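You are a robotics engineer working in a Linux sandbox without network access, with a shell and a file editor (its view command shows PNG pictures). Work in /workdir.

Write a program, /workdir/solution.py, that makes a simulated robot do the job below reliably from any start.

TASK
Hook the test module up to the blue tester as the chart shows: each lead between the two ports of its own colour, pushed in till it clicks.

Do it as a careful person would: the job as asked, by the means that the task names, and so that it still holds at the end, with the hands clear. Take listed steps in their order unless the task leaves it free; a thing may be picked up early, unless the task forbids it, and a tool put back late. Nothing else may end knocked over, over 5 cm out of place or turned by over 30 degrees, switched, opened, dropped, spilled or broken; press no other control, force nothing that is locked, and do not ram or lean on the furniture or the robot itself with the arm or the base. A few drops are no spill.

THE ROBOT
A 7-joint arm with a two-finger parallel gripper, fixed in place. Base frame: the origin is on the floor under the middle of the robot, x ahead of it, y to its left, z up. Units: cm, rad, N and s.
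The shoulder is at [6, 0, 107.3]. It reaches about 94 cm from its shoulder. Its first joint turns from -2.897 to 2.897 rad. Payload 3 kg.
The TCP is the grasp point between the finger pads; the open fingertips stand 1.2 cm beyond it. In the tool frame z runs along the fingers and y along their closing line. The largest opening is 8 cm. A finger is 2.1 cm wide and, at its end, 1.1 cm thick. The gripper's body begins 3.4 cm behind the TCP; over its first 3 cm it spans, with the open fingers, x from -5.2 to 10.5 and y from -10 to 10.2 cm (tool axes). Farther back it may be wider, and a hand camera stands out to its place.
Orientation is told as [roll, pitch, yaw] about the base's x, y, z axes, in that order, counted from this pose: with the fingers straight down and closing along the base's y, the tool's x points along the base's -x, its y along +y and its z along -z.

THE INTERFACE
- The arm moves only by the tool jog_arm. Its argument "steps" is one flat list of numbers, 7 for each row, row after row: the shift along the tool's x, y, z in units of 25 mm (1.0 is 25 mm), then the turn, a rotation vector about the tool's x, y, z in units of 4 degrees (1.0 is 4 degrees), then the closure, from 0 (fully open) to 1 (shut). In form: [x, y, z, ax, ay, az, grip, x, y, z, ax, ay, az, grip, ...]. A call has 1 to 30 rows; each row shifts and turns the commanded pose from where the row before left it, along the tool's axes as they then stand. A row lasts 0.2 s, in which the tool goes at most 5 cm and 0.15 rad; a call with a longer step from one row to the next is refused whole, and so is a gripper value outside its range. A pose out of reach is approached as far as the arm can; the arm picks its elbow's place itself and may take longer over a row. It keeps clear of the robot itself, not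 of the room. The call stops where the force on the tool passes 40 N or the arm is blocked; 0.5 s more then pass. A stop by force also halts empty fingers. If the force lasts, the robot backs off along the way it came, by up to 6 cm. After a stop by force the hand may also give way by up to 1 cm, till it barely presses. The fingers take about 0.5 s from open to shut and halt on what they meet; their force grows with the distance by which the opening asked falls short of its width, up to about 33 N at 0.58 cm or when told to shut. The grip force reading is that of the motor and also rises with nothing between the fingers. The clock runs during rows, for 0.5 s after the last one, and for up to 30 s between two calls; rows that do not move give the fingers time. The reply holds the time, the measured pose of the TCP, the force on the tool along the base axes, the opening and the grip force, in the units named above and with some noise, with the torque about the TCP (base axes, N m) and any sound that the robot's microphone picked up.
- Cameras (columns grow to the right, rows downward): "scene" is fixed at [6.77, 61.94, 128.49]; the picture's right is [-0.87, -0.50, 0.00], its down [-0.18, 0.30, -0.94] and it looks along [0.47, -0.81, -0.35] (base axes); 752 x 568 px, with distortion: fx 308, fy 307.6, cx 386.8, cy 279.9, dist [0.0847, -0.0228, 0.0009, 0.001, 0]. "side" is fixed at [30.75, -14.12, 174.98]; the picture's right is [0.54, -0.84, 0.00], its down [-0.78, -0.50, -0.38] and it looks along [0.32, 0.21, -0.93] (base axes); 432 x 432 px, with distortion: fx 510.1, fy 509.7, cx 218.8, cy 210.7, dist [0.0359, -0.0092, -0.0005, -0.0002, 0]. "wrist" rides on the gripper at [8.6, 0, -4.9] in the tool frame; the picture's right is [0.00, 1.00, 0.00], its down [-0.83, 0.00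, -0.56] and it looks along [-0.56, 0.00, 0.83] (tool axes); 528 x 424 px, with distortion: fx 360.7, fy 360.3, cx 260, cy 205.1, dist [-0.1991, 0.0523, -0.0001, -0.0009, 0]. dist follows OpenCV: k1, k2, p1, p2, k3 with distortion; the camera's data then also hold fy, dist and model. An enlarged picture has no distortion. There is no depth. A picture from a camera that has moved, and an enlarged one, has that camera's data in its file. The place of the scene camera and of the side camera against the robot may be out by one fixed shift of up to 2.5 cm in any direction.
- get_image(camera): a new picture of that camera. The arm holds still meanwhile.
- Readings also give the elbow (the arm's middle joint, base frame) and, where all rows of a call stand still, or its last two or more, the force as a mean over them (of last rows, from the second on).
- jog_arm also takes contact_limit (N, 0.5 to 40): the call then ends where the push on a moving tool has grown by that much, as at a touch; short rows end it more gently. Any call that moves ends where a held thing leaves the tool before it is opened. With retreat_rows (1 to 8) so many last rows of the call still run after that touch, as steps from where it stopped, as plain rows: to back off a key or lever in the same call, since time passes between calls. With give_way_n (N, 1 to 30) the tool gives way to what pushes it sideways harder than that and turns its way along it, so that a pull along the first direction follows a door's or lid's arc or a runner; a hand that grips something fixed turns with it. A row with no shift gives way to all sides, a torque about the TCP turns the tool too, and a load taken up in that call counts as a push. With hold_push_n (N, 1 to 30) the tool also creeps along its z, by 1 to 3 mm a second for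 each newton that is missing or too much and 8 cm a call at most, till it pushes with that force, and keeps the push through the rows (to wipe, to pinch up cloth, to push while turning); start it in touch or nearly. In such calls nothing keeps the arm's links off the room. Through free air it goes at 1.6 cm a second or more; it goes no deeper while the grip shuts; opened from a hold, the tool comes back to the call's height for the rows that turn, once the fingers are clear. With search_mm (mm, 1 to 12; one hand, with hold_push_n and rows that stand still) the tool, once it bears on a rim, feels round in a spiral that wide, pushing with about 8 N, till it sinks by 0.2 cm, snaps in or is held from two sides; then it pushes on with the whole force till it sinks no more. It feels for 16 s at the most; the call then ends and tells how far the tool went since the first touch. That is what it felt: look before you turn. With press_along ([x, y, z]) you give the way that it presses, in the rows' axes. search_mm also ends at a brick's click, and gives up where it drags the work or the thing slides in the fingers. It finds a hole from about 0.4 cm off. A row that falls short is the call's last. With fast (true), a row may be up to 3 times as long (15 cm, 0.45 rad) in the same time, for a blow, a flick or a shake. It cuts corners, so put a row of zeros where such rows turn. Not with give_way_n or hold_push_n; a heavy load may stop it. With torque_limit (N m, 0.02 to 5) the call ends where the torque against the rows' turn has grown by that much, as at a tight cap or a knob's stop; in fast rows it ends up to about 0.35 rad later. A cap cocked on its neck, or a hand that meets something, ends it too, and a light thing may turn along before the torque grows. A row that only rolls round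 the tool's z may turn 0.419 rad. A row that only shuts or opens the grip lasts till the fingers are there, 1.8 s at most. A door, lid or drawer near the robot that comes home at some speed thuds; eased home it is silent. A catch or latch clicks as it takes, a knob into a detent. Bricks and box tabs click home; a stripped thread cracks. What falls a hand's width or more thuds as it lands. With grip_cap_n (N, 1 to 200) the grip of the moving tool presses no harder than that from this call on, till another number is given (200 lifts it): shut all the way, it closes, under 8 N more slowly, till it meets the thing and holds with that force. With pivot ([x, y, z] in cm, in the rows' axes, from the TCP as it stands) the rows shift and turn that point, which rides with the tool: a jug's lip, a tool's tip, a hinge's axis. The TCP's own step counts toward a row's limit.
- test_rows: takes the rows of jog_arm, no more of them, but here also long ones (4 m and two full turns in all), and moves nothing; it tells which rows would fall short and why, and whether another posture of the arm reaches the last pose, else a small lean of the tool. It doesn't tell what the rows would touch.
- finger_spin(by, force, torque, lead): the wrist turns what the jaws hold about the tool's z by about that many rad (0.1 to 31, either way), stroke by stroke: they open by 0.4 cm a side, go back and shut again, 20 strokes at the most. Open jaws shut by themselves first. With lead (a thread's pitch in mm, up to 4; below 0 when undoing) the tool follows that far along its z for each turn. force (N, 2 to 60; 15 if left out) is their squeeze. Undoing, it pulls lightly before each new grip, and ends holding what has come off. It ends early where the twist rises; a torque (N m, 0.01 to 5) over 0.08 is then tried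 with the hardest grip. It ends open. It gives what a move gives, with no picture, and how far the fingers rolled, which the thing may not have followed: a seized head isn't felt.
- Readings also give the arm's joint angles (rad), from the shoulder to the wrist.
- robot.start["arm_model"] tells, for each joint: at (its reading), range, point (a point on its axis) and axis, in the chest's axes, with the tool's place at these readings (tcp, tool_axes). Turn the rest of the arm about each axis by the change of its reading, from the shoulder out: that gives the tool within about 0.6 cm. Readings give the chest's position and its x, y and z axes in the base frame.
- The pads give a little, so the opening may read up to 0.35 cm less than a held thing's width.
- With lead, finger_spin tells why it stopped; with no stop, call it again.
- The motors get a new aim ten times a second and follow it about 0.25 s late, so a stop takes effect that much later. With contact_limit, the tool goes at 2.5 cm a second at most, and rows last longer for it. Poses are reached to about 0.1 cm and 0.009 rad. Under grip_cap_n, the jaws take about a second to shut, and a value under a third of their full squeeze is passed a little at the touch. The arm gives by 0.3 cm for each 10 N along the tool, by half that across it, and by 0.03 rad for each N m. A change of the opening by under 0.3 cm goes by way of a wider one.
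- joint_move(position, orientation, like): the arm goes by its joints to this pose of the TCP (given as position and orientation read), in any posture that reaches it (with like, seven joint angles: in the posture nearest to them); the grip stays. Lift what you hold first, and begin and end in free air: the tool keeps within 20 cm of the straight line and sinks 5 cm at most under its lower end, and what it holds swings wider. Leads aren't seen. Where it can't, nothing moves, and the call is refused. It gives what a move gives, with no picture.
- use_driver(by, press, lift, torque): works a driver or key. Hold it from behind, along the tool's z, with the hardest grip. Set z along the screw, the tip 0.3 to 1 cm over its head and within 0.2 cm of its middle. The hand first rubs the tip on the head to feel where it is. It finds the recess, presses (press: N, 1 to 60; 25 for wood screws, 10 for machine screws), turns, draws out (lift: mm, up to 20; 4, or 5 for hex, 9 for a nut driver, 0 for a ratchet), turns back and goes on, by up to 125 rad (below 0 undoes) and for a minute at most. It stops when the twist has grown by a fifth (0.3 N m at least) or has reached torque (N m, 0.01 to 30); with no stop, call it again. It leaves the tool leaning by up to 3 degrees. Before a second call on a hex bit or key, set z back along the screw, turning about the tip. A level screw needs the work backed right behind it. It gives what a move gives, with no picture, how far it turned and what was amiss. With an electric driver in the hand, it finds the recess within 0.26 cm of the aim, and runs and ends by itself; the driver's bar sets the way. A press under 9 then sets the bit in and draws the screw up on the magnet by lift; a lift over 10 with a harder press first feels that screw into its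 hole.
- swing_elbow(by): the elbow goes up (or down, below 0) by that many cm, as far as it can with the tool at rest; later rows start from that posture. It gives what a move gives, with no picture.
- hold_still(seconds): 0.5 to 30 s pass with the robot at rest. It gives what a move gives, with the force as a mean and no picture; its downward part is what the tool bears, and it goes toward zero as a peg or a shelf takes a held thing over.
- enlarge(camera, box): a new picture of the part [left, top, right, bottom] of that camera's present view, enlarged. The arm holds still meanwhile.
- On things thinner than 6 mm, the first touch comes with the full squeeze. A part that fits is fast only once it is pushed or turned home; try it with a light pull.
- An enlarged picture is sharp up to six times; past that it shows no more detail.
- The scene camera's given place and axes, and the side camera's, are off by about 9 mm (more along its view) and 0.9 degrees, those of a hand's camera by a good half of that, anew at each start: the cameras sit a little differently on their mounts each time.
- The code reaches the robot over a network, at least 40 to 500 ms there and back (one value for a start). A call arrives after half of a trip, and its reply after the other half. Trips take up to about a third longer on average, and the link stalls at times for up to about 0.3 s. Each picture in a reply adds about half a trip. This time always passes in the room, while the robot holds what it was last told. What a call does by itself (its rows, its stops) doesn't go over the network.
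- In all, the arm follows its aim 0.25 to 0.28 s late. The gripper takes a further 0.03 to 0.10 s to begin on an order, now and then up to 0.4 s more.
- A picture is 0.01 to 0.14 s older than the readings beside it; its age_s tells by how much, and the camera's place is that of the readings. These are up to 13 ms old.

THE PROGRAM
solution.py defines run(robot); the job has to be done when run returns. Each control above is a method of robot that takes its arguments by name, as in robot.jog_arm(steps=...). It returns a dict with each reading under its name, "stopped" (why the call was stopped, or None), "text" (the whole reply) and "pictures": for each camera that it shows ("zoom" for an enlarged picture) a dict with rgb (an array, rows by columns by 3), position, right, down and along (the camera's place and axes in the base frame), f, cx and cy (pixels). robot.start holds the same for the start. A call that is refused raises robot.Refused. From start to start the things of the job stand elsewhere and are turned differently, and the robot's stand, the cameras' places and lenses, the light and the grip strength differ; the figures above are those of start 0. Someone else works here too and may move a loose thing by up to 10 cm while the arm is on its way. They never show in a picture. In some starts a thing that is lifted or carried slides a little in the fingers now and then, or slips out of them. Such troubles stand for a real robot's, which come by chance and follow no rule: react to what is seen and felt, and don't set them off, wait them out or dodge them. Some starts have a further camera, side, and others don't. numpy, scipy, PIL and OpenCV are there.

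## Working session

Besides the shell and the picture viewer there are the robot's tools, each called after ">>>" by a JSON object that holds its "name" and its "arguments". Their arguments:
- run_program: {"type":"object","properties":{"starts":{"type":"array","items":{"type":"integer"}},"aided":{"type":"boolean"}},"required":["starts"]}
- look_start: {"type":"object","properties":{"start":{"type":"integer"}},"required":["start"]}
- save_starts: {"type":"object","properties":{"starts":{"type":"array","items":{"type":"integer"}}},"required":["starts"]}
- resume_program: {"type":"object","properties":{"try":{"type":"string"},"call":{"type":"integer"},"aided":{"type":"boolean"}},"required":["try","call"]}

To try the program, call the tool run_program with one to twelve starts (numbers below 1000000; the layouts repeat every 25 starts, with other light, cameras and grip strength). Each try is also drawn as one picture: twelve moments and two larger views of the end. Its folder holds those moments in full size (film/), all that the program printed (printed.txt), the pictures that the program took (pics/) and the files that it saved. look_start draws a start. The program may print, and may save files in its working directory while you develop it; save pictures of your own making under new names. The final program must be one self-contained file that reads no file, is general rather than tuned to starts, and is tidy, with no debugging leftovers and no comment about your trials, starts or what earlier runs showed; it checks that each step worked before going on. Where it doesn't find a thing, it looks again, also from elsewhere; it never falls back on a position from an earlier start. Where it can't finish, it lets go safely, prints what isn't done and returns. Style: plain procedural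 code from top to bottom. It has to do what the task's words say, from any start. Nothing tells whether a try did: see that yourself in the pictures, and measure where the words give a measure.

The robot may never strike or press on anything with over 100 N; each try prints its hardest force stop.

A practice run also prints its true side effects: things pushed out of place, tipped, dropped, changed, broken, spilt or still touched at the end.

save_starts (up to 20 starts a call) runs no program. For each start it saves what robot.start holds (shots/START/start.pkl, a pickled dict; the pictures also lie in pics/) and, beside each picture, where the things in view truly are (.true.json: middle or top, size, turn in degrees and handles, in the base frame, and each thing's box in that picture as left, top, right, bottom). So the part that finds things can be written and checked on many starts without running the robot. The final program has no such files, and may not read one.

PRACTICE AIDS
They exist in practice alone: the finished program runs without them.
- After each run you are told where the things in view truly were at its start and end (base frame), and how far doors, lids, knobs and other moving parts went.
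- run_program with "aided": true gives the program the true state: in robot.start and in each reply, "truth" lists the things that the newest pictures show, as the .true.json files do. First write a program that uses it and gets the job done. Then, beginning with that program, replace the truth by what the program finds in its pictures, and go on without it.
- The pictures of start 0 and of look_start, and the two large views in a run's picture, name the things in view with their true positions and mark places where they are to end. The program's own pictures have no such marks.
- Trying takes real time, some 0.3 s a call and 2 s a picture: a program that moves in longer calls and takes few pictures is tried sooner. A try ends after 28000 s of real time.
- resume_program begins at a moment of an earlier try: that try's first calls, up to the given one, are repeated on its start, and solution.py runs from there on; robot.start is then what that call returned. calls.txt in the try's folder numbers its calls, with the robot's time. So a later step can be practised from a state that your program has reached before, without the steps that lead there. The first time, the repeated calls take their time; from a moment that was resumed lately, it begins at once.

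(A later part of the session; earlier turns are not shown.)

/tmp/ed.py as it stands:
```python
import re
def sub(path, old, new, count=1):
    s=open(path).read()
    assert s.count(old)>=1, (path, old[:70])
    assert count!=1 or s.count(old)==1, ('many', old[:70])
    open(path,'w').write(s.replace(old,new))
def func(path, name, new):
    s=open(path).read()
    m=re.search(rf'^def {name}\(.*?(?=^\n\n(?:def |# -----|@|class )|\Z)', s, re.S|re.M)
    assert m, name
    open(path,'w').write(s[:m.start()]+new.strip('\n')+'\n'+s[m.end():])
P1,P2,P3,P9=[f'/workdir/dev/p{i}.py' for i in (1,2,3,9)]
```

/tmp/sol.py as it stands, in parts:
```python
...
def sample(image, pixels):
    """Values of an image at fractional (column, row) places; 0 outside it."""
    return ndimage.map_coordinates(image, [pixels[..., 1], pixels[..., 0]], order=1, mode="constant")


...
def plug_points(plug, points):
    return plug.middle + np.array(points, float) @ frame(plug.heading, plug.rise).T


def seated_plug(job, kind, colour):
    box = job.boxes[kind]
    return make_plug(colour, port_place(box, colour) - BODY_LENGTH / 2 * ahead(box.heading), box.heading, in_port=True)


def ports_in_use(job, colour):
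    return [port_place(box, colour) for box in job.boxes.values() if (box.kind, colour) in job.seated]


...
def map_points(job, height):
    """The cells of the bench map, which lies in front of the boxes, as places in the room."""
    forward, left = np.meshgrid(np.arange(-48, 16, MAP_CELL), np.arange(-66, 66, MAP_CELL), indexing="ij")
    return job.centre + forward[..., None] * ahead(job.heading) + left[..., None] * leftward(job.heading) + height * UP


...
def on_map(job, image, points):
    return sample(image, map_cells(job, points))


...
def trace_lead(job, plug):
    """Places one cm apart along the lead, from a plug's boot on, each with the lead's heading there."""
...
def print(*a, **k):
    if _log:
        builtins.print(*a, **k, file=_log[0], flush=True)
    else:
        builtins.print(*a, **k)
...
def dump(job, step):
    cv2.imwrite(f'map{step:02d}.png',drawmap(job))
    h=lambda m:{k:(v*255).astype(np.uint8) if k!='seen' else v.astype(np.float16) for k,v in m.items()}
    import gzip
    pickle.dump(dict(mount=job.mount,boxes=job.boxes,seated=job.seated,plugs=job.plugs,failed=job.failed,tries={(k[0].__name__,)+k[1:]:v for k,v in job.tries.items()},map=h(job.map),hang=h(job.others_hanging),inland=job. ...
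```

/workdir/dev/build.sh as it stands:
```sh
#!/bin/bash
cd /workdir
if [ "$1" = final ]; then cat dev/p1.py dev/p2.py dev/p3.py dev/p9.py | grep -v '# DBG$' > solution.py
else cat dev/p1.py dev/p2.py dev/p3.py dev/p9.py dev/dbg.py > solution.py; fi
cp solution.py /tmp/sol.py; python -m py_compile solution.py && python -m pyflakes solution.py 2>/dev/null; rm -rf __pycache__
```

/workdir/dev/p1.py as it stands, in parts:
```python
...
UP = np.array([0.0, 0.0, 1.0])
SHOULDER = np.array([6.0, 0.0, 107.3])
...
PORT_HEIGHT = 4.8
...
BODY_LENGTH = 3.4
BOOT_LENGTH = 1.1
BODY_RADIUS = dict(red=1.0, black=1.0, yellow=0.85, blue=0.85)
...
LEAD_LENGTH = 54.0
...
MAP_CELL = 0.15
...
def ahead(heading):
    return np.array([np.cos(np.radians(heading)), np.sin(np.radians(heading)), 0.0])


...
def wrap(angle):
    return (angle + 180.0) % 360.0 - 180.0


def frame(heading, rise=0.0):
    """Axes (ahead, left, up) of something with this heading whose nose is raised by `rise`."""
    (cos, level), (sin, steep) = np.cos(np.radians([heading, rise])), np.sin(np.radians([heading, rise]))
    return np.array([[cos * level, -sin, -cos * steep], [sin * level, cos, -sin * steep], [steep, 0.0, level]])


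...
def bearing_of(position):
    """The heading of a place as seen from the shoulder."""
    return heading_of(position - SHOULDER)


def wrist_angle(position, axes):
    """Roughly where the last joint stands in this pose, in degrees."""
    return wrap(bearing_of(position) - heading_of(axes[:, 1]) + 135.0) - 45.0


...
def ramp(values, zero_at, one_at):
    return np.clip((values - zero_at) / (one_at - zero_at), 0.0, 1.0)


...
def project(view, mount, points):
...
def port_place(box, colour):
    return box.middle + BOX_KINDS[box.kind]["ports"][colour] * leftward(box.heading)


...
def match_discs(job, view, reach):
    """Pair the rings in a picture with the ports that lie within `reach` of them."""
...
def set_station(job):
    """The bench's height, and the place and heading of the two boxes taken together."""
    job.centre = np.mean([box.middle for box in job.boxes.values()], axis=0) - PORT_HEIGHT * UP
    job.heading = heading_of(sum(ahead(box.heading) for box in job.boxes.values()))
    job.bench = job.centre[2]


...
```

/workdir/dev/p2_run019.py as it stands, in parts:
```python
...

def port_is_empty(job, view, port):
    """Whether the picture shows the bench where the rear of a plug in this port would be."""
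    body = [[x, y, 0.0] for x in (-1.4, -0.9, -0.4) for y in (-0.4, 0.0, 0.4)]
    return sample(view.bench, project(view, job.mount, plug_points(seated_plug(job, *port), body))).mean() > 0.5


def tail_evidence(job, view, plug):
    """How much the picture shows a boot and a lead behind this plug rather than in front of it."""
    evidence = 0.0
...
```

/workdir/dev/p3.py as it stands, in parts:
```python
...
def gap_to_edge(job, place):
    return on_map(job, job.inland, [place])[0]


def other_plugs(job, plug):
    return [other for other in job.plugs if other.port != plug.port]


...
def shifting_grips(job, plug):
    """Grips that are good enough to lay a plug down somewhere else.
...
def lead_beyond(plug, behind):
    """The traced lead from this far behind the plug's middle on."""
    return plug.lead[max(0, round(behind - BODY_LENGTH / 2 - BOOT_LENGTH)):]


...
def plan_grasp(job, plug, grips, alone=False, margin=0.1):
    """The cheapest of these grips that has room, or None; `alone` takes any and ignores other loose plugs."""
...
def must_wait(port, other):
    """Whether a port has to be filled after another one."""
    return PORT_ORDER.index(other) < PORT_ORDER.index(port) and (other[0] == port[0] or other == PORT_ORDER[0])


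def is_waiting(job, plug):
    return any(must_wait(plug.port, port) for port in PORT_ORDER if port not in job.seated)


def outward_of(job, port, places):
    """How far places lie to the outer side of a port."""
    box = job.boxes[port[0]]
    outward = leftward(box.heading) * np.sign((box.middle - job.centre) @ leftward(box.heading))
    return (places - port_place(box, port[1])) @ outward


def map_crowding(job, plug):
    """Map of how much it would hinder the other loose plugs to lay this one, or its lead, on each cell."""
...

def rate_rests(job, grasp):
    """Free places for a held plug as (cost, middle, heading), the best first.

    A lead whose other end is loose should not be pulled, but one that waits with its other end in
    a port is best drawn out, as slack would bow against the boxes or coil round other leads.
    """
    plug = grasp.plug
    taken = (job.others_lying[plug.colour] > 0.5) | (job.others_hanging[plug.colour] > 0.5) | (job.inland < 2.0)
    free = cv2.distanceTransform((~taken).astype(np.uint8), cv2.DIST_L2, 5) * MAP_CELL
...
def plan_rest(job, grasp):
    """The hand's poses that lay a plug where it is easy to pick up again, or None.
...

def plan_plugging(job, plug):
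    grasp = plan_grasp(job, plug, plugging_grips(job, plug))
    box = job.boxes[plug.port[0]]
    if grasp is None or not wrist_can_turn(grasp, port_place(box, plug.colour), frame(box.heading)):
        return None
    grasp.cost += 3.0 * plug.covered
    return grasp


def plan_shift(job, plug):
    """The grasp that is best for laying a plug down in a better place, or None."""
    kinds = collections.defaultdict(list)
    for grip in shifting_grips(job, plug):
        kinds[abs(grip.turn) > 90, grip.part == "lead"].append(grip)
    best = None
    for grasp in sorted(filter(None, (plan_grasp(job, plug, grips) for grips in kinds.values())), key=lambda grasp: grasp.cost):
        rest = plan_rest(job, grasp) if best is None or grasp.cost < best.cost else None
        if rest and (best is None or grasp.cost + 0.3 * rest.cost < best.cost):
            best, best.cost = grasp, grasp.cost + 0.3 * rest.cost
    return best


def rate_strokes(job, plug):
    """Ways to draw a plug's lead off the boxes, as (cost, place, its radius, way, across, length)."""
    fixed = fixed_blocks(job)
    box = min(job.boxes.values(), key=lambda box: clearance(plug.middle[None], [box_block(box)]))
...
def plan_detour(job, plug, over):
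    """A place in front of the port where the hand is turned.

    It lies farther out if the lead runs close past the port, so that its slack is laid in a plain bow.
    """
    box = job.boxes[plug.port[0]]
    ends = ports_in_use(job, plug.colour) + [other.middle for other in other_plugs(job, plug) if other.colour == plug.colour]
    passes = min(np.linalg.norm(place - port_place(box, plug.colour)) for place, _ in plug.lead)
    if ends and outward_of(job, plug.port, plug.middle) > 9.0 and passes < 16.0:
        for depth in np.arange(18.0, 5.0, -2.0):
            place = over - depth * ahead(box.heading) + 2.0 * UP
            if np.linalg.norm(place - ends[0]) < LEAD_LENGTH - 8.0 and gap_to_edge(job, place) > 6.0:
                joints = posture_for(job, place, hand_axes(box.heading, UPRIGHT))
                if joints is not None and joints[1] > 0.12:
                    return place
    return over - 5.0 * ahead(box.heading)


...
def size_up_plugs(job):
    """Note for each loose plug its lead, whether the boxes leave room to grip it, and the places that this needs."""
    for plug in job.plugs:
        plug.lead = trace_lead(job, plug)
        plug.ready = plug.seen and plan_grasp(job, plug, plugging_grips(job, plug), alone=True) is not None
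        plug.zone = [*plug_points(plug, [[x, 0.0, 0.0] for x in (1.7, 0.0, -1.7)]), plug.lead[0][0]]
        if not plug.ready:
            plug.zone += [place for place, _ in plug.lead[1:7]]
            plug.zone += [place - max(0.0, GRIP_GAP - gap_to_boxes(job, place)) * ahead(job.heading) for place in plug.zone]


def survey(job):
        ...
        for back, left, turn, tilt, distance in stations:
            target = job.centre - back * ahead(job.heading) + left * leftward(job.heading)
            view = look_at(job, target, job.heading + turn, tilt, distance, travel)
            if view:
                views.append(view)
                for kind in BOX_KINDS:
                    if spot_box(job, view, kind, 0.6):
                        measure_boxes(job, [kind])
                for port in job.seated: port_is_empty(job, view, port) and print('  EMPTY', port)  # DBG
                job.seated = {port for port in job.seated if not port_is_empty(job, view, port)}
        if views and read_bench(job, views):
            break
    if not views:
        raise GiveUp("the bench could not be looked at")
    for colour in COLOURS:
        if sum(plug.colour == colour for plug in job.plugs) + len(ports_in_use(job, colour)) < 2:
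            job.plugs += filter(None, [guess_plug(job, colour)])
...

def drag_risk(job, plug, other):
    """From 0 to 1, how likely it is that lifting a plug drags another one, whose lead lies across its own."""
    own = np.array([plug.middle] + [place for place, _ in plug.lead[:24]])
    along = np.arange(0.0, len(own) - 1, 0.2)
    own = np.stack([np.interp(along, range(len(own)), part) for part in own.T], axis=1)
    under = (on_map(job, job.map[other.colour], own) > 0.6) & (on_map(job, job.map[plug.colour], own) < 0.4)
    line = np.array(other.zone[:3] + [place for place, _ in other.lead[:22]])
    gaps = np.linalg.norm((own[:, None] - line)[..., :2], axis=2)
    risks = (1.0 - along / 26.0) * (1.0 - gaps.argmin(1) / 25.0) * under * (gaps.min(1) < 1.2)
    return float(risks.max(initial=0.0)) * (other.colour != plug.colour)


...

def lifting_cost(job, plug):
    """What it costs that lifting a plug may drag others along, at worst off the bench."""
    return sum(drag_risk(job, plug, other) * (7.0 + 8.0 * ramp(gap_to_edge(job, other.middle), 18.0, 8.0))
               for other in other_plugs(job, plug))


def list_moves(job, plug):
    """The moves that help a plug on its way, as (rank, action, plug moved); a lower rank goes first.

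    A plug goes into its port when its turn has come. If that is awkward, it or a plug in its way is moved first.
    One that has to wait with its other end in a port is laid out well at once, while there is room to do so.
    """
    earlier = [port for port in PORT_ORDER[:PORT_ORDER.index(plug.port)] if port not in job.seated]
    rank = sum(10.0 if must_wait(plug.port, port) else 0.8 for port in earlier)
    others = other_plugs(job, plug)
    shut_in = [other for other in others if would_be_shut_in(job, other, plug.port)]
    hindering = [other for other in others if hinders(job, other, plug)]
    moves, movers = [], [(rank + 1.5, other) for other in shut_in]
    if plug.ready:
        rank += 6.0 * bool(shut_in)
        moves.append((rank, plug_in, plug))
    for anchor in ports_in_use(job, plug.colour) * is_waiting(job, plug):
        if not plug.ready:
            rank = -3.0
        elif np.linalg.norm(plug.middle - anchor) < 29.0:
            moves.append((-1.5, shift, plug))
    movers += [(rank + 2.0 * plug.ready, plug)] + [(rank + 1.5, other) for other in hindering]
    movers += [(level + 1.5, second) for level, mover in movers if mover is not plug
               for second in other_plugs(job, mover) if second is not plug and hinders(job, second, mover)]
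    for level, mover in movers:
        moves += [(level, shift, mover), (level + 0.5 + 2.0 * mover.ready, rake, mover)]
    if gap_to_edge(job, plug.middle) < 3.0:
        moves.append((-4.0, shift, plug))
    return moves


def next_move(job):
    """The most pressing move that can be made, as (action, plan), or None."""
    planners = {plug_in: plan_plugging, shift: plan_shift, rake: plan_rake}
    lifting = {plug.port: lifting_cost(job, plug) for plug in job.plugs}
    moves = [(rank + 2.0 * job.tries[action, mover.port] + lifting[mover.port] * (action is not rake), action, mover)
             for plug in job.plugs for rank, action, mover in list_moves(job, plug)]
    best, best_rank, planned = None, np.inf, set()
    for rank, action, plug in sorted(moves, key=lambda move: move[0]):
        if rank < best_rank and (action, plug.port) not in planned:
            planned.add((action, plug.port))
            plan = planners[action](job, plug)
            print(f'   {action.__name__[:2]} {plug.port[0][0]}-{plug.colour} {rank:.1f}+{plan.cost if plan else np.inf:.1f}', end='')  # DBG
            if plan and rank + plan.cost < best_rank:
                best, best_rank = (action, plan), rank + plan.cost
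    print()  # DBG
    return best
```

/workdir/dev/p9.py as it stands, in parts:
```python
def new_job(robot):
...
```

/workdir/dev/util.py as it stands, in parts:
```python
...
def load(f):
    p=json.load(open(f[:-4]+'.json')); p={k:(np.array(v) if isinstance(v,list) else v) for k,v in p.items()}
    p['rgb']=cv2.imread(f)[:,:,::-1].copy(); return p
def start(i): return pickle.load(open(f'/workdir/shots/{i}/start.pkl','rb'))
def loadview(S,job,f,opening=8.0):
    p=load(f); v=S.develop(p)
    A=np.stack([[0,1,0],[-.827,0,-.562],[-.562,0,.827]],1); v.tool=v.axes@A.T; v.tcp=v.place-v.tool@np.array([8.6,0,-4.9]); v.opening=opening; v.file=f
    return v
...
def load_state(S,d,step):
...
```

View /tmp/m.png

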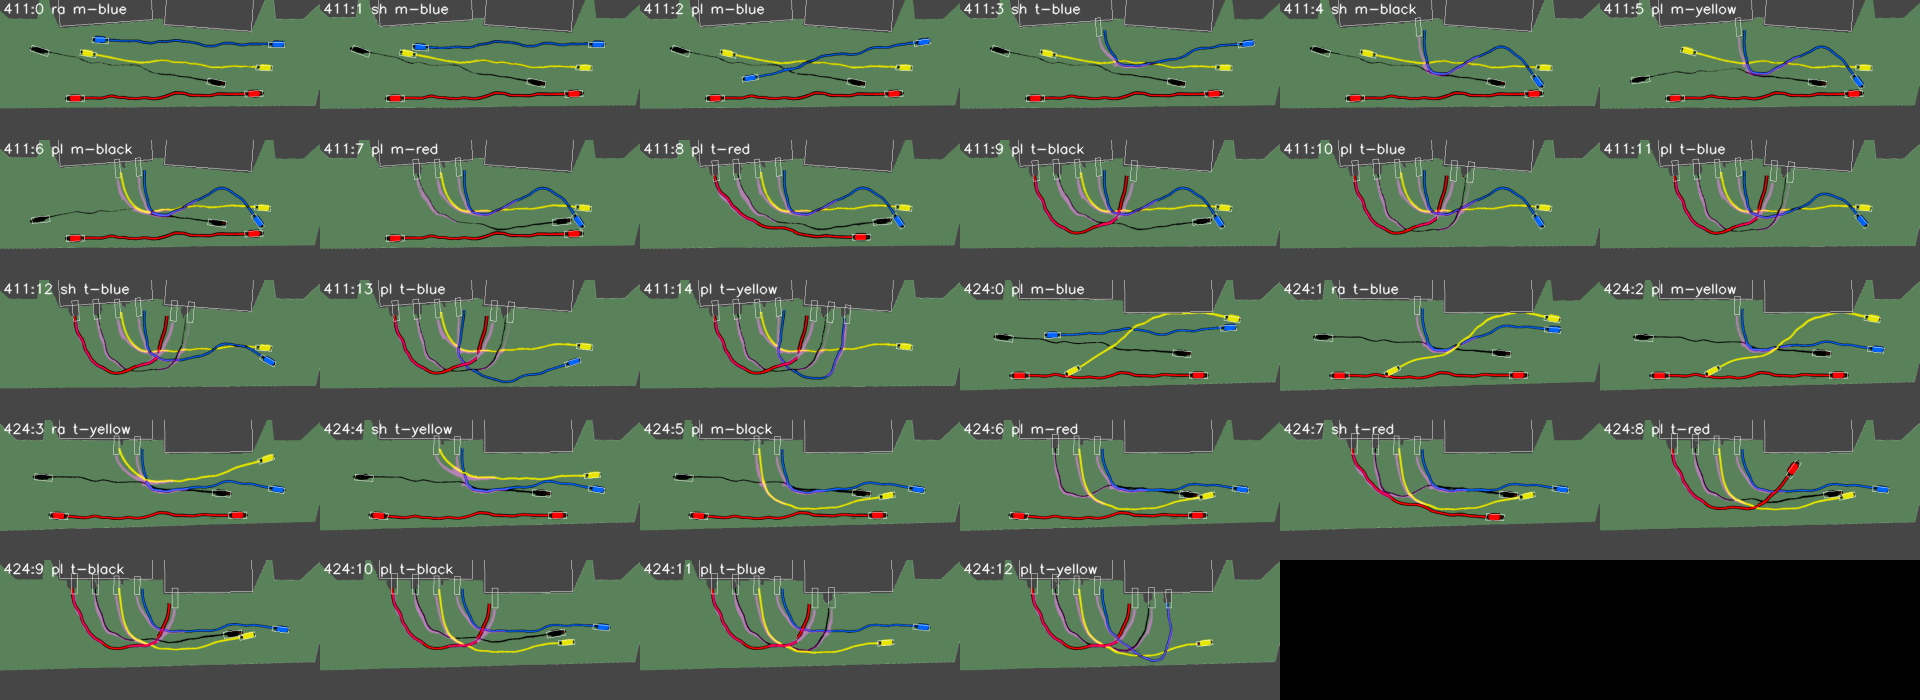

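```bash
cd /workdir; head -12 runs/020_start418/calls.txt | tr '\n' ';'; cat > /tmp/t4.py <<'E'
import sys; sys.path.insert(0,'dev'); sys.path.insert(0,'/tmp')
from util import *; import sol as S; from sol import *
import gzip,types
rows=[]
for d in sorted(glob.glob('runs/019_start*')+glob.glob('runs/020_start*')+glob.glob('runs/016_start*')):
    last={}
    for f in sorted(glob.glob(d+'/state*.pkl.gz')):
        st=pickle.load(gzip.open(f)); job=types.SimpleNamespace(boxes=st['boxes'],seated=st['seated']); set_station(job)
        job.map={k:(v/255).astype(np.float32) for k,v in st['map'].items()}; job.inland=st['inland'].astype(np.float32)
        for p in st['plugs']:
            an=[(k,c) for k,c in job.seated if c==p.colour]
            if not an or not getattr(p,'seen',True): continue
            moved=p.colour in last and np.linalg.norm(last[p.colour]-p.middle)>4
            last[p.colour]=p.middle
            if not moved: continue
            b=job.boxes[an[0][0]]
            lead=np.array([q for q,_ in trace_lead(job,p)])
            F=frame(b.heading); o=port_place(b,p.colour)
            rows.append(dict(run=f[5:17]+f[-9:-7],colour=p.colour,lead=((lead-o)@F)[:,:2],heading=p.heading-b.heading))
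pickle.dump(rows,open('/tmp/leads.pkl','wb')); print(len(rows))
E
python /tmp/t4.py
```

```text
1 1.8 s jog_arm;2 3.0 s jog_arm;3 6.3 s joint_move;4 7.7 s hold_still;5 7.9 s get_image;6 10.3 s joint_move;7 11.6 s hold_still;8 11.9 s get_image;9 14.4 s jog_arm;10 15.8 s hold_still;11 16.0 s get_image;12 19.9 s jog_arm;116
```

```bash
cd /workdir; cat > /tmp/t5.py <<'E'
import sys; sys.path.insert(0,'dev'); sys.path.insert(0,'/tmp')
from util import *; import sol as S; from sol import *
import types
for i in range(25):
    s=start(i); job=new_job(types.SimpleNamespace(start=s)); print(i,s['position'],s['orientation'],s['joint angles'],round(bearing_of(job.tcp)))
E
python /tmp/t5.py; cat runs/020_start418/pics/000_wrist.json | head -c 600
```

```text
0 [36.47, 26.32, 115.08] [0.0, 0.0, 0.0] [0.667, -0.492, 0.037, 2.358, 0.019, 1.276, 0.695] 41
1 [34.42, 38.58, 114.42] [0.0, 0.0, 0.0] [0.915, -0.251, 0.019, 2.157, 0.005, 1.236, 0.932] 54
2 [43.26, 4.41, 108.65] [0.0, 0.0, 0.0] [0.112, -0.55, 0.005, 2.567, 0.003, 1.122, 0.115] 7
3 [32.94, -22.94, 112.62] [0.0, 0.0, 0.0] [-0.319, -0.684, -0.319, 2.531, -0.209, 1.278, -0.51] -40
4 [37.64, 15.44, 105.25] [0.0, 0.0, 0.0] [0.429, -0.597, 0.024, 2.693, 0.016, 1.045, 0.442] 26
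5 [42.5, 20.84, 106.32] [0.0, 0.0, 0.0] [0.515, -0.377, 0.003, 2.489, 0.002, 1.03, 0.518] 30
6 [24.44, 44.95, 111.67] [0.0, 0.0, 0.0] [1.178, -0.216, 0.003, 2.194, 0.0, 1.166, 1.182] 68
7 [36.87, 32.13, 115.97] [0.0, 0.0, 0.0] [0.775, -0.36, 0.026, 2.222, 0.01, 1.279, 0.796] 46
8 [43.96, 14.13, 113.66] [0.0, 0.0, 0.0] [0.346, -0.48, 0.009, 2.384, 0.005, 1.237, 0.353] 20
9 [26.98, 49.06, 113.92] [0.0, 0.0, 0.0] [1.155, -0.084, 0.01, 1.99, 0.002, 1.236, 1.166] 67
10 [12.45, 47.57, 113.8] [0.0, 0.0, 0.0] [1.302, -0.248, 0.124, 2.168, 0.031, 1.22, 1.41] 82
11 [11.44, 54.6, 113.54] [0.002, 0.0, 0.0] [1.445, -0.037, 0.026, 1.946, 0.002, 1.23, 1.47] 84
12 [40.48, 10.38, 107.2] [0.0, 0.0, 0.0] [0.309, -0.59, -0.016, 2.635, -0.01, 1.094, 0.3] 17
13 [47.6, 27.77, 105.29] [0.0, 0.0, 0.0] [0.588, -0.12, 0.002, 2.258, 0.0, 1.004, 0.588] 34
14 [36.51, 32.09, 115.96] [0.0, 0.0, 0.0] [0.78, -0.368, 0.026, 2.231, 0.01, 1.279, 0.801] 46
15 [31.06, 46.59, 110.74] [0.0, 0.0, 0.0] [1.045, -0.082, 0.031, 2.07, 0.003, 1.154, 1.075] 62
16 [37.69, -13.22, 112.59] [0.0, 0.0, 0.0] [-0.257, -0.688, -0.115, 2.56, -0.077, 1.269, -0.323] -23
17 [47.85, 7.3, 107.34] [0.0, 0.0, 0.0] [0.152, -0.374, 0.019, 2.457, 0.009, 1.058, 0.166] 10
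18 [-8.11, 47.85, 107.28] [0.0, 0.0, 0.0] [0.853, -0.257, 0.953, 2.225, 0.237, 1.079, 1.677] 106
19 [14.26, 43.91, 109.47] [0.0, 0.0, 0.0] [1.365, -0.323, 0.019, 2.354, 0.007, 1.108, 1.381] 79
20 [18.86, 32.39, 110.3] [0.0, 0.0, 0.0] [1.178, -0.654, 0.012, 2.601, 0.009, 1.196, 1.185] 68
21 [40.84, 26.24, 105.93] [0.0, 0.0, 0.0] [0.613, -0.323, 0.031, 2.449, 0.012, 1.016, 0.635] 37
22 [46.54, 30.75, 115.84] [0.0, 0.0, 0.0] [0.646, -0.166, 0.003, 2.032, 0.0, 1.276, 0.649] 37
23 [18.46, 37.09, 112.04] [0.0, 0.0, 0.0] [1.234, -0.518, 0.01, 2.457, 0.005, 1.203, 1.241] 71
24 [37.46, 6.07, 110.48] [0.0, 0.0, 0.0] [0.38, -0.768, -0.161, 2.66, -0.119, 1.246, 0.302] 11
{"position": [-29.56, 50.37, 110.15], "right": [0.0006, 1.0, -0.0004], "down": [0.8268, -0.0003, 0.5626], "along": [0.5626, -0.0006, -0.8268], "f": 360.7, "cx": 260.0, "cy": 205.1, "fy": 360.3, "dist": [-0.1991, 0.0523, -0.0001, -0.0009, 0], "model": "radial", "age_s": 0.099}
```

View /workdir/runs/020_start418/film.png

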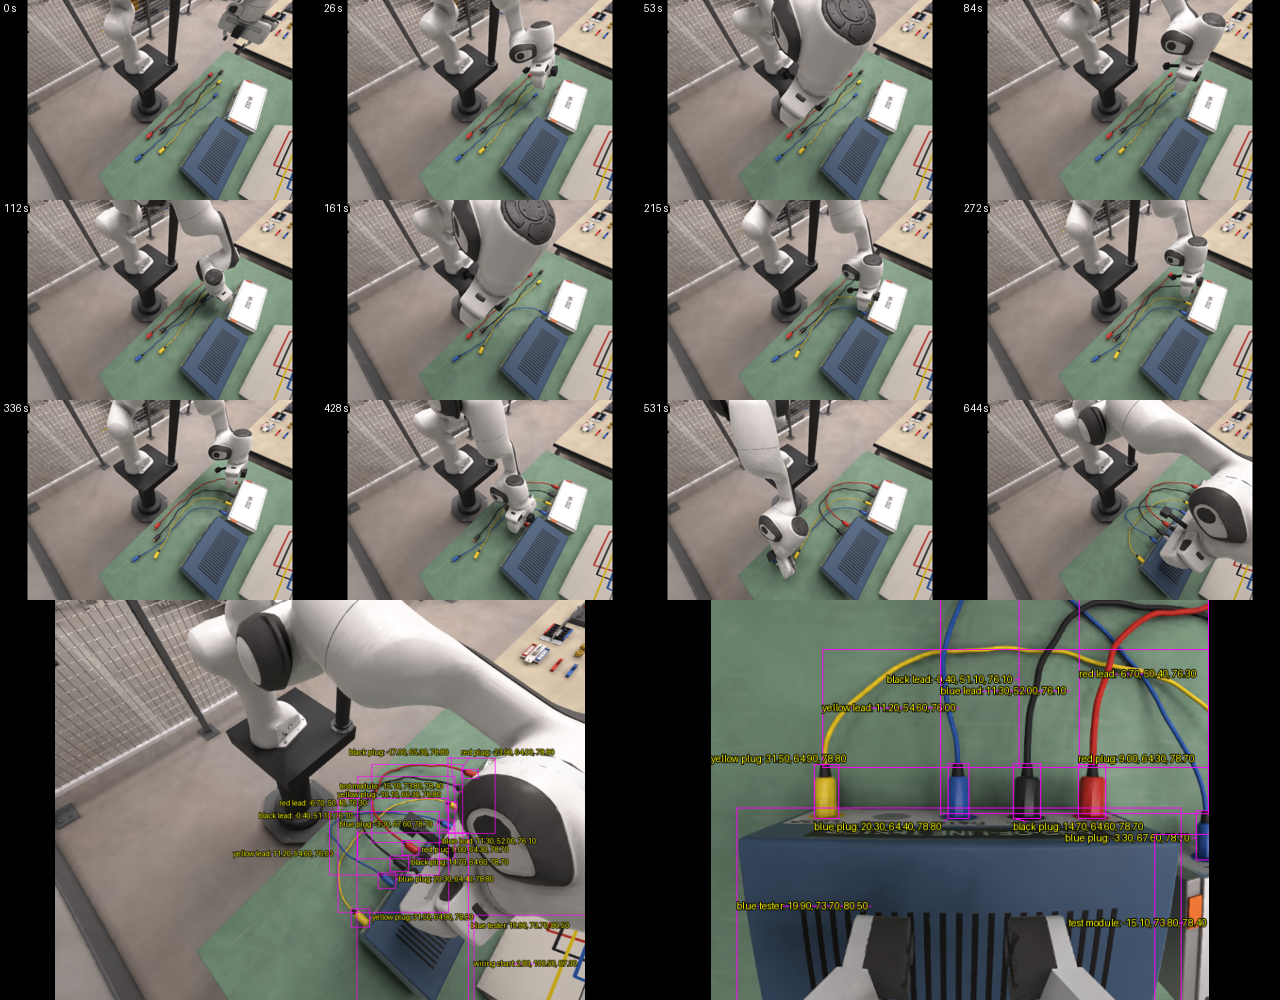

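```bash
cd /workdir; cat > /tmp/t6.py <<'E'
import pickle,numpy as np,cv2
rows=pickle.load(open('/tmp/leads.pkl','rb'))
def bez(B,h,ratio=1.0,out=4.5,L=53.0,n=25):
    A=np.array([-out,0.]); t=np.linspace(0,1,n)[:,None]; w=np.array([np.cos(np.radians(h)),np.sin(np.radians(h))])
    def c(a): return (1-t)**3*A+3*t*(1-t)**2*(A+[-a*ratio,0])+3*t*t*(1-t)*(B-a*w)+t**3*B
    aa=np.linspace(0,60,61); ls=[np.linalg.norm(np.diff(c(a),axis=0),axis=1).sum()+out-4.5 for a in aa]
    return c(np.interp(L,np.maximum.accumulate(ls),aa))
for ratio in (0.7,1,1.3,1.6):
  for L in (50,53):
    e=[];dm=[]
    for r in rows:
        if len(r['lead'])<25: continue
        c=bez(r['lead'][0],r['heading'],ratio,L=L,n=60); e.append(np.linalg.norm(r['lead'][:36,None]-c,axis=2).min(1).max()); dm.append(c[:,0].min()-r['lead'][:,0].min())
    print(ratio,L,len(e),np.percentile(e,[50,75,90]).round(1),np.percentile(dm,[10,50,90]).round(1))
ims=[]
for r in rows[::3][:36]:
    im=np.zeros((150,300,3),np.uint8); px=lambda P:np.c_[70-4*P[:,1],-4*P[:,0]].astype(np.int32)
    cv2.polylines(im,[px(r['lead'])],False,(0,255,255),2); cv2.polylines(im,[px(bez(r['lead'][0],r['heading']))],False,(255,0,255),1); cv2.putText(im,r['run'][-5:]+r['colour'],(150,145),0,.45,(255,255,255)); ims.append(im)
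cv2.imwrite('/tmp/m.png',np.vstack([np.hstack(ims[j:j+6]) for j in range(0,36,6)]))
E
python /tmp/t6.py
```

```text
0.7 50 102 [2.9 3.4 4.8] [-0.6  0.8  3. ]
0.7 53 102 [2.1 3.2 5.2] [-2.4  0.   1.2]
1 50 102 [2.8 3.5 4.3] [-0.6  0.6  3. ]
1 53 102 [1.9 3.  4.6] [-2.4  0.   1. ]
1.3 50 102 [3.  3.6 4.8] [-1.2  0.4  3. ]
1.3 53 102 [2.1 3.3 5.2] [-2.9 -0.1  1. ]
1.6 50 102 [3.  4.  5.6] [-1.6  0.5  3.1]
1.6 53 102 [2.1 4.  6.2] [-3.3 -0.2  1. ]
```

View /tmp/m.png

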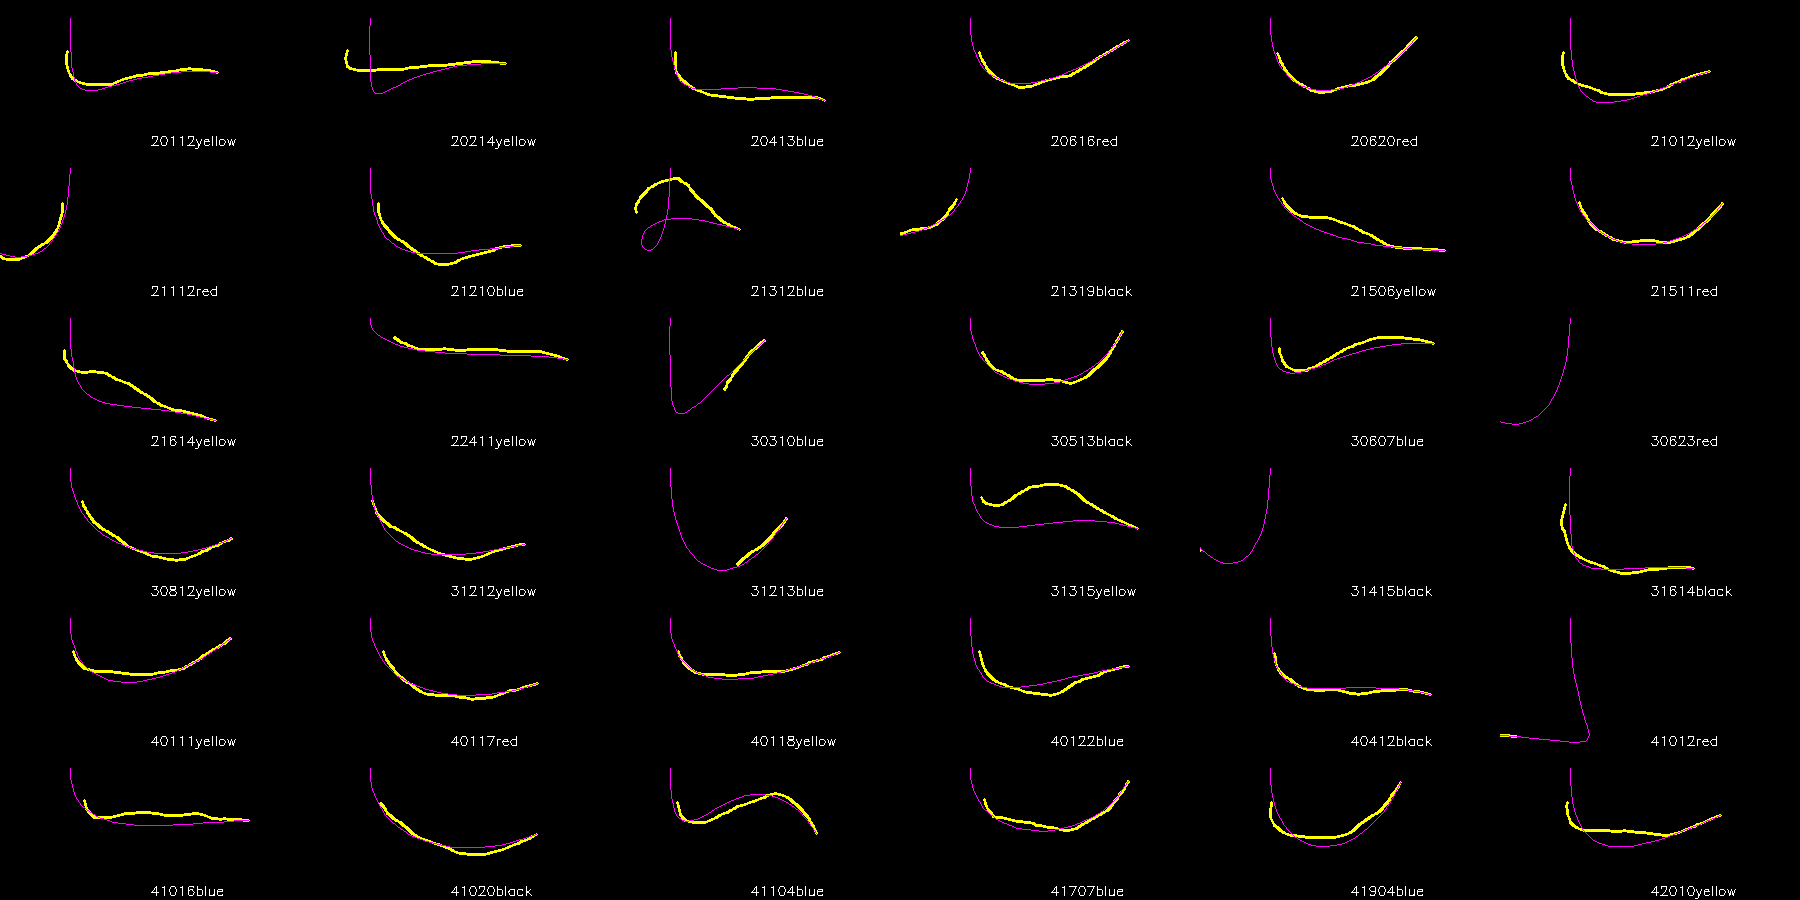

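```bash
cd /workdir; cat > /tmp/e3.py <<'E'
import sys; sys.path.insert(0,'/tmp')
from ed import *
func(P3,'rate_rests','''
def bow_between(start, outward, tails, way, length):
    """Points along leads of this length that leave their start `outward` and arrive at each tail along `way`."""
    share = np.linspace(0.0, 1.0, 18)[:, None, None]
    arm = np.full((len(tails), 1), 24.0)
    for step in (12.0, 6.0, 3.0, 1.5, 0.0):
        points = ((1 - share) ** 2 * ((1 + 2 * share) * start + 3 * share * arm * outward)
                  + share ** 2 * ((3 - 2 * share) * tails - 3 * (1 - share) * arm * way))
        arm += step * np.sign(length - np.linalg.norm(np.diff(points, axis=0), axis=2).sum(0))[:, None]
    return points


def rate_lead(job, grasp, tails, heading, straight):
    """The cost of ending the curved part of a held lead at each of these tails, and points along that part.

    A lead whose other end is loose should not be pulled, least of all if that draws this end in
    between the ports. One that waits with its other end in a port is best drawn out, as slack would
    bow against the boxes or over the edge of the bench.
    """
    plug = grasp.plug
    anchors, waiting = ports_in_use(job, plug.colour), is_waiting(job, plug)
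    lead = lead_beyond(plug, straight)[:18]
    root = lead[-1][0] if len(lead) > 6 else grasp.position - 16.0 * ahead(plug.lead[-1][1] + 180.0)
    span = np.linalg.norm(lead[0][0] - root) if len(lead) > 6 else 14.0
    if anchors and waiting:
        root = anchors[0] - 11.0 * ahead(job.heading) - PORT_HEIGHT * UP
    back = tails - root
    distance = np.linalg.norm(back, axis=1)
    costs = 0.02 * np.abs(wrap(np.degrees(np.arctan2(back[:, 1], back[:, 0])) - heading))
    if anchors:
        outward = -ahead(job.heading)
        course = bow_between(anchors[0] + (BODY_LENGTH + BOOT_LENGTH) * outward, outward, tails, ahead(heading),
                             LEAD_LENGTH + 2.0 - straight)
        slack = LEAD_LENGTH - straight - np.linalg.norm(tails - anchors[0], axis=1)
        costs += np.where(slack > 4.0, 0.5 * ramp(on_map(job, job.inland, course), 3.0, 0.0).sum(0), np.inf)
        costs += 0.15 * np.abs(slack - 9.0) if waiting else np.maximum(0.05 * (distance - span), 0.15 * (span - distance))
        return costs, course[-7:]
    inner = any(other.colour == plug.colour and outward_of(job, other.port, other.middle) < 5.0
                for other in other_plugs(job, plug))
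    costs += np.maximum((0.8 if inner else 0.3) * (distance - span), 0.08 * (span - distance))
    return costs, tails - np.arange(0.0, 15.0, 2.5)[:, None, None] * back / distance[:, None]


def rate_rests(job, grasp):
    """Free places for a held plug as (cost, middle, heading), the best first."""
    plug = grasp.plug
    taken = (job.others_lying[plug.colour] > 0.5) | (job.others_hanging[plug.colour] > 0.5) | (job.inland < 2.0)
    free = cv2.distanceTransform((~taken).astype(np.uint8), cv2.DIST_L2, 5) * MAP_CELL
    crowding = map_crowding(job, plug)
    straight = max(6.0, grasp.grip.behind + 2.0)
    spots = map_points(job, BODY_RADIUS[plug.colour])[::8, ::8].reshape(-1, 3)
    spots = spots[(np.linalg.norm(spots - plug.middle, axis=1) < 32.0) & (on_map(job, free, spots) > 1.2)]
    radius = np.linalg.norm((spots - SHOULDER)[:, :2], axis=1)
    place_costs = (0.06 * np.abs(np.linalg.norm(spots - plug.middle, axis=1) - 5.0)
                   + 0.4 * np.maximum(0.0, np.abs(radius - 57.0) - 16.0)
                   + 0.3 * np.maximum(0.0, 1.0 - outward_of(job, plug.port, spots)) * is_waiting(job, plug))
    rests = []
    for heading in job.boxes[plug.port[0]].heading + np.arange(-100.0, 101.0, 20.0):
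        way = ahead(heading)
        gaps = np.min([on_map(job, free, spots + x * way) for x in (-2.5, -0.7, 1.5)], axis=0)
        tails = spots - straight * way
        inland = np.minimum(on_map(job, job.inland, spots), on_map(job, job.inland, tails - 4.0 * way) + 2.0)
        lead_costs, course = rate_lead(job, grasp, tails, heading, straight)
        course = [*course, *(spots + x * way for x in np.arange(2.0, -straight, -2.0))]
        costs = (place_costs + lead_costs + np.maximum(0.0, 3.6 - gaps) + 0.3 * np.maximum(0.0, 9.0 - inland)
                 + 0.8 * on_map(job, crowding, course).sum(0))
        rests += [(costs[index], spots[index], heading) for index in np.flatnonzero((gaps > 1.2) & (costs < np.inf))]
    return sorted(rests, key=lambda rest: rest[0])
''')
# lifting cost moves into the planners
s=open(P3).read()
import re
for name in ('drag_risk','lifting_cost'):
    m=re.search(rf'^def {name}\(.*?\n\n\n(?=def )', s, re.S|re.M); s=s[:m.start()]+s[m.end():]
s=s.replace('def plan_plugging(job, plug):','''def drag_risk(job, plug, other, behind=0.0):
    """From 0 to 1, how likely it is that lifting a plug from `behind` drags another whose lead lies across its own."""
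    own = np.array([plug.middle] + [place for place, _ in plug.lead])
    along = np.arange(0.0, len(own) - 1, 0.2)
    own = np.stack([np.interp(along, range(len(own)), part) for part in own.T], axis=1)
    under = (on_map(job, job.map[other.colour], own) > 0.6) & (on_map(job, job.map[plug.colour], own) < 0.4)
    line = np.array(other.zone[:3] + [place for place, _ in other.lead[:27]])
    gaps = np.linalg.norm((own[:, None] - line)[..., :2], axis=2)
    risks = (1.0 - np.abs(along - behind) / 26.0) * (1.0 - gaps.argmin(1) / 30.0) * under * (gaps.min(1) < 1.2)
    return float(risks.max(initial=0.0)) * (other.colour != plug.colour)


def lifting_cost(job, plug, behind=0.0):
    """What it costs that lifting a plug may drag others along, at worst off the bench."""
    return sum(drag_risk(job, plug, other, behind) * (7.0 + 8.0 * ramp(gap_to_edge(job, other.middle), 18.0, 8.0))
               for other in other_plugs(job, plug)) * (1.0 + behind / 20.0)


def plan_plugging(job, plug):''')
open(P3,'w').write(s)
sub(P3,'    grasp.cost += 3.0 * plug.covered\n','    grasp.cost += 3.0 * plug.covered + lifting_cost(job, plug)\n')
func(P3,'plan_shift','''
def plan_shift(job, plug):
    """The grasp that is best for laying a plug down in a better place, or None."""
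    kinds = collections.defaultdict(list)
    lifting = functools.lru_cache(maxsize=None)(lambda behind: lifting_cost(job, plug, behind))
    for grip in shifting_grips(job, plug):
        grip.cost += lifting(grip.behind * (grip.part == "lead"))
        kinds[abs(grip.turn) > 90, grip.part == "lead"].append(grip)
    grasps = filter(None, (plan_grasp(job, plug, grips) for grips in kinds.values()))
    best = None
    for grasp in sorted(grasps, key=lambda grasp: grasp.cost):
        rest = plan_rest(job, grasp) if best is None or grasp.cost < best.cost else None
        if rest and (best is None or grasp.cost + 0.3 * rest.cost < best.cost):
            best, best.cost = grasp, grasp.cost + 0.3 * rest.cost
    return best
''')
sub(P3,'''    lifting = {plug.port: lifting_cost(job, plug) for plug in job.plugs}
    moves = [(rank + 2.0 * job.tries[action, mover.port] + lifting[mover.port] * (action is not rake), action, mover)''',
'''    moves = [(rank + 2.0 * job.tries[action, mover.port], action, mover)''')
sub(P3,'10.0 if must_wait(plug.port, port) else 0.8','10.0 if must_wait(plug.port, port) else 2.0')
sub(P3,'rank += 6.0 * bool(shut_in)','rank += 9.0 * bool(shut_in)')
sub(P3,'''        if not plug.ready:
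            rank = -3.0
        elif np.linalg.norm(plug.middle - anchor) < 29.0:
            moves.append((-1.5, shift, plug))''','''        span = np.linalg.norm(plug.middle - anchor)
        if span < 39.0 and not plug.ready:
            rank = -3.0
        elif span < 29.0:
            moves.append((-1.5, shift, plug))''')
sub(P3,'One that has to wait with its other end in a port is laid out well at once, while there is room to do so.',
 'One that has to wait with a slack lead from a port is laid out well at once, while there is room to do so.')
sub(P3,'''        if joints is not None and joints[1] > 0.12:
            arrived''','''        same_side = abs(wrist_angle(*pose) - wrist_angle(position, axes)) < 90.0
        if joints is not None and joints[1] > 0.12 and same_side:
            arrived''')
func(P2,'port_is_empty','''
def port_is_empty(job, view, port):
    """Whether the picture shows the whole ring of this port, or the bench where the rear of its plug would be."""
    body = [[x, y, 0.0] for x in (-1.4, -0.9, -0.4) for y in (-0.4, 0.0, 0.4)]
    pixels = project(view, job.mount, plug_points(seated_plug(job, *port), body))
    rings = [(match.kind, match.colour) for match in match_discs(job, view, 0.4)]
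    return port in rings or sample(view.bench, pixels).mean() > 0.5
''')
E
python /tmp/e3.py; dev/build.sh; cat > /tmp/t7.py <<'E'
import sys; sys.path.insert(0,'dev'); sys.path.insert(0,'/tmp')
from util import *; import sol as S; from sol import *
# once a ring stops showing for good (seated), it must never show again
for d in sorted(glob.glob('runs/020_start*')+glob.glob('runs/019_start*')):
    job=load_state(S,d,0); fs=sorted(glob.glob(d+'/pics/*_wrist.png'),key=lambda f:int(f.split('/')[-1].split('_')[0]))
    held=[n for n in pickle.load(open(d+'/notes.pkl','rb')) if n[0]=='held']
    vs=[loadview(S,job,f) for f in fs]
    at={}
    for n in held:
        c,k,_,_,tcp,_=n[2]; i=max(i for i,v in enumerate(vs) if np.linalg.norm(v.tcp-tcp)<0.5); at[k,c]=i
    bad=[(fs[i][-14:-10],m.kind[0],m.colour) for i,v in enumerate(vs) for m in match_discs(job,v,0.4) if i>at.get((m.kind,m.colour),1e9)]
    print(d[-3:],len(vs),len(bad),bad[:4])
E
python /tmp/t7.py
```

```text
300 87 0 []
302 75 0 []
303 83 0 []
305 106 0 []
306 93 0 []
307 63 0 []
308 69 0 []
309 66 0 []
312 84 0 []
313 81 0 []
314 85 0 []
316 92 0 []
401 115 0 []
404 82 0 []
410 262 0 []
411 77 0 []
417 77 0 []
418 54 0 []
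419 66 0 []
420 68 0 []
421 83 0 []
422 69 0 []
423 57 0 []
424 69 0 []
```

```bash
cd /workdir; python - <<'E'
import cv2,numpy as np,glob
fs=sorted(glob.glob('/workdir/runs/020_start410/pics/*_wrist.png'),key=lambda f:int(f.split('/')[-1].split('_')[0]))
sel=fs[62:74]
ims=[cv2.resize(cv2.imread(f),None,fx=.75,fy=.75) for f in sel]
for i,f in zip(ims,sel): cv2.putText(i,f[-14:-10],(5,20),0,.6,(255,255,255))
cv2.imwrite('/tmp/m.png',np.vstack([np.hstack(ims[j:j+4]) for j in range(0,12,4)]))
E
```

```text
(no output)
```

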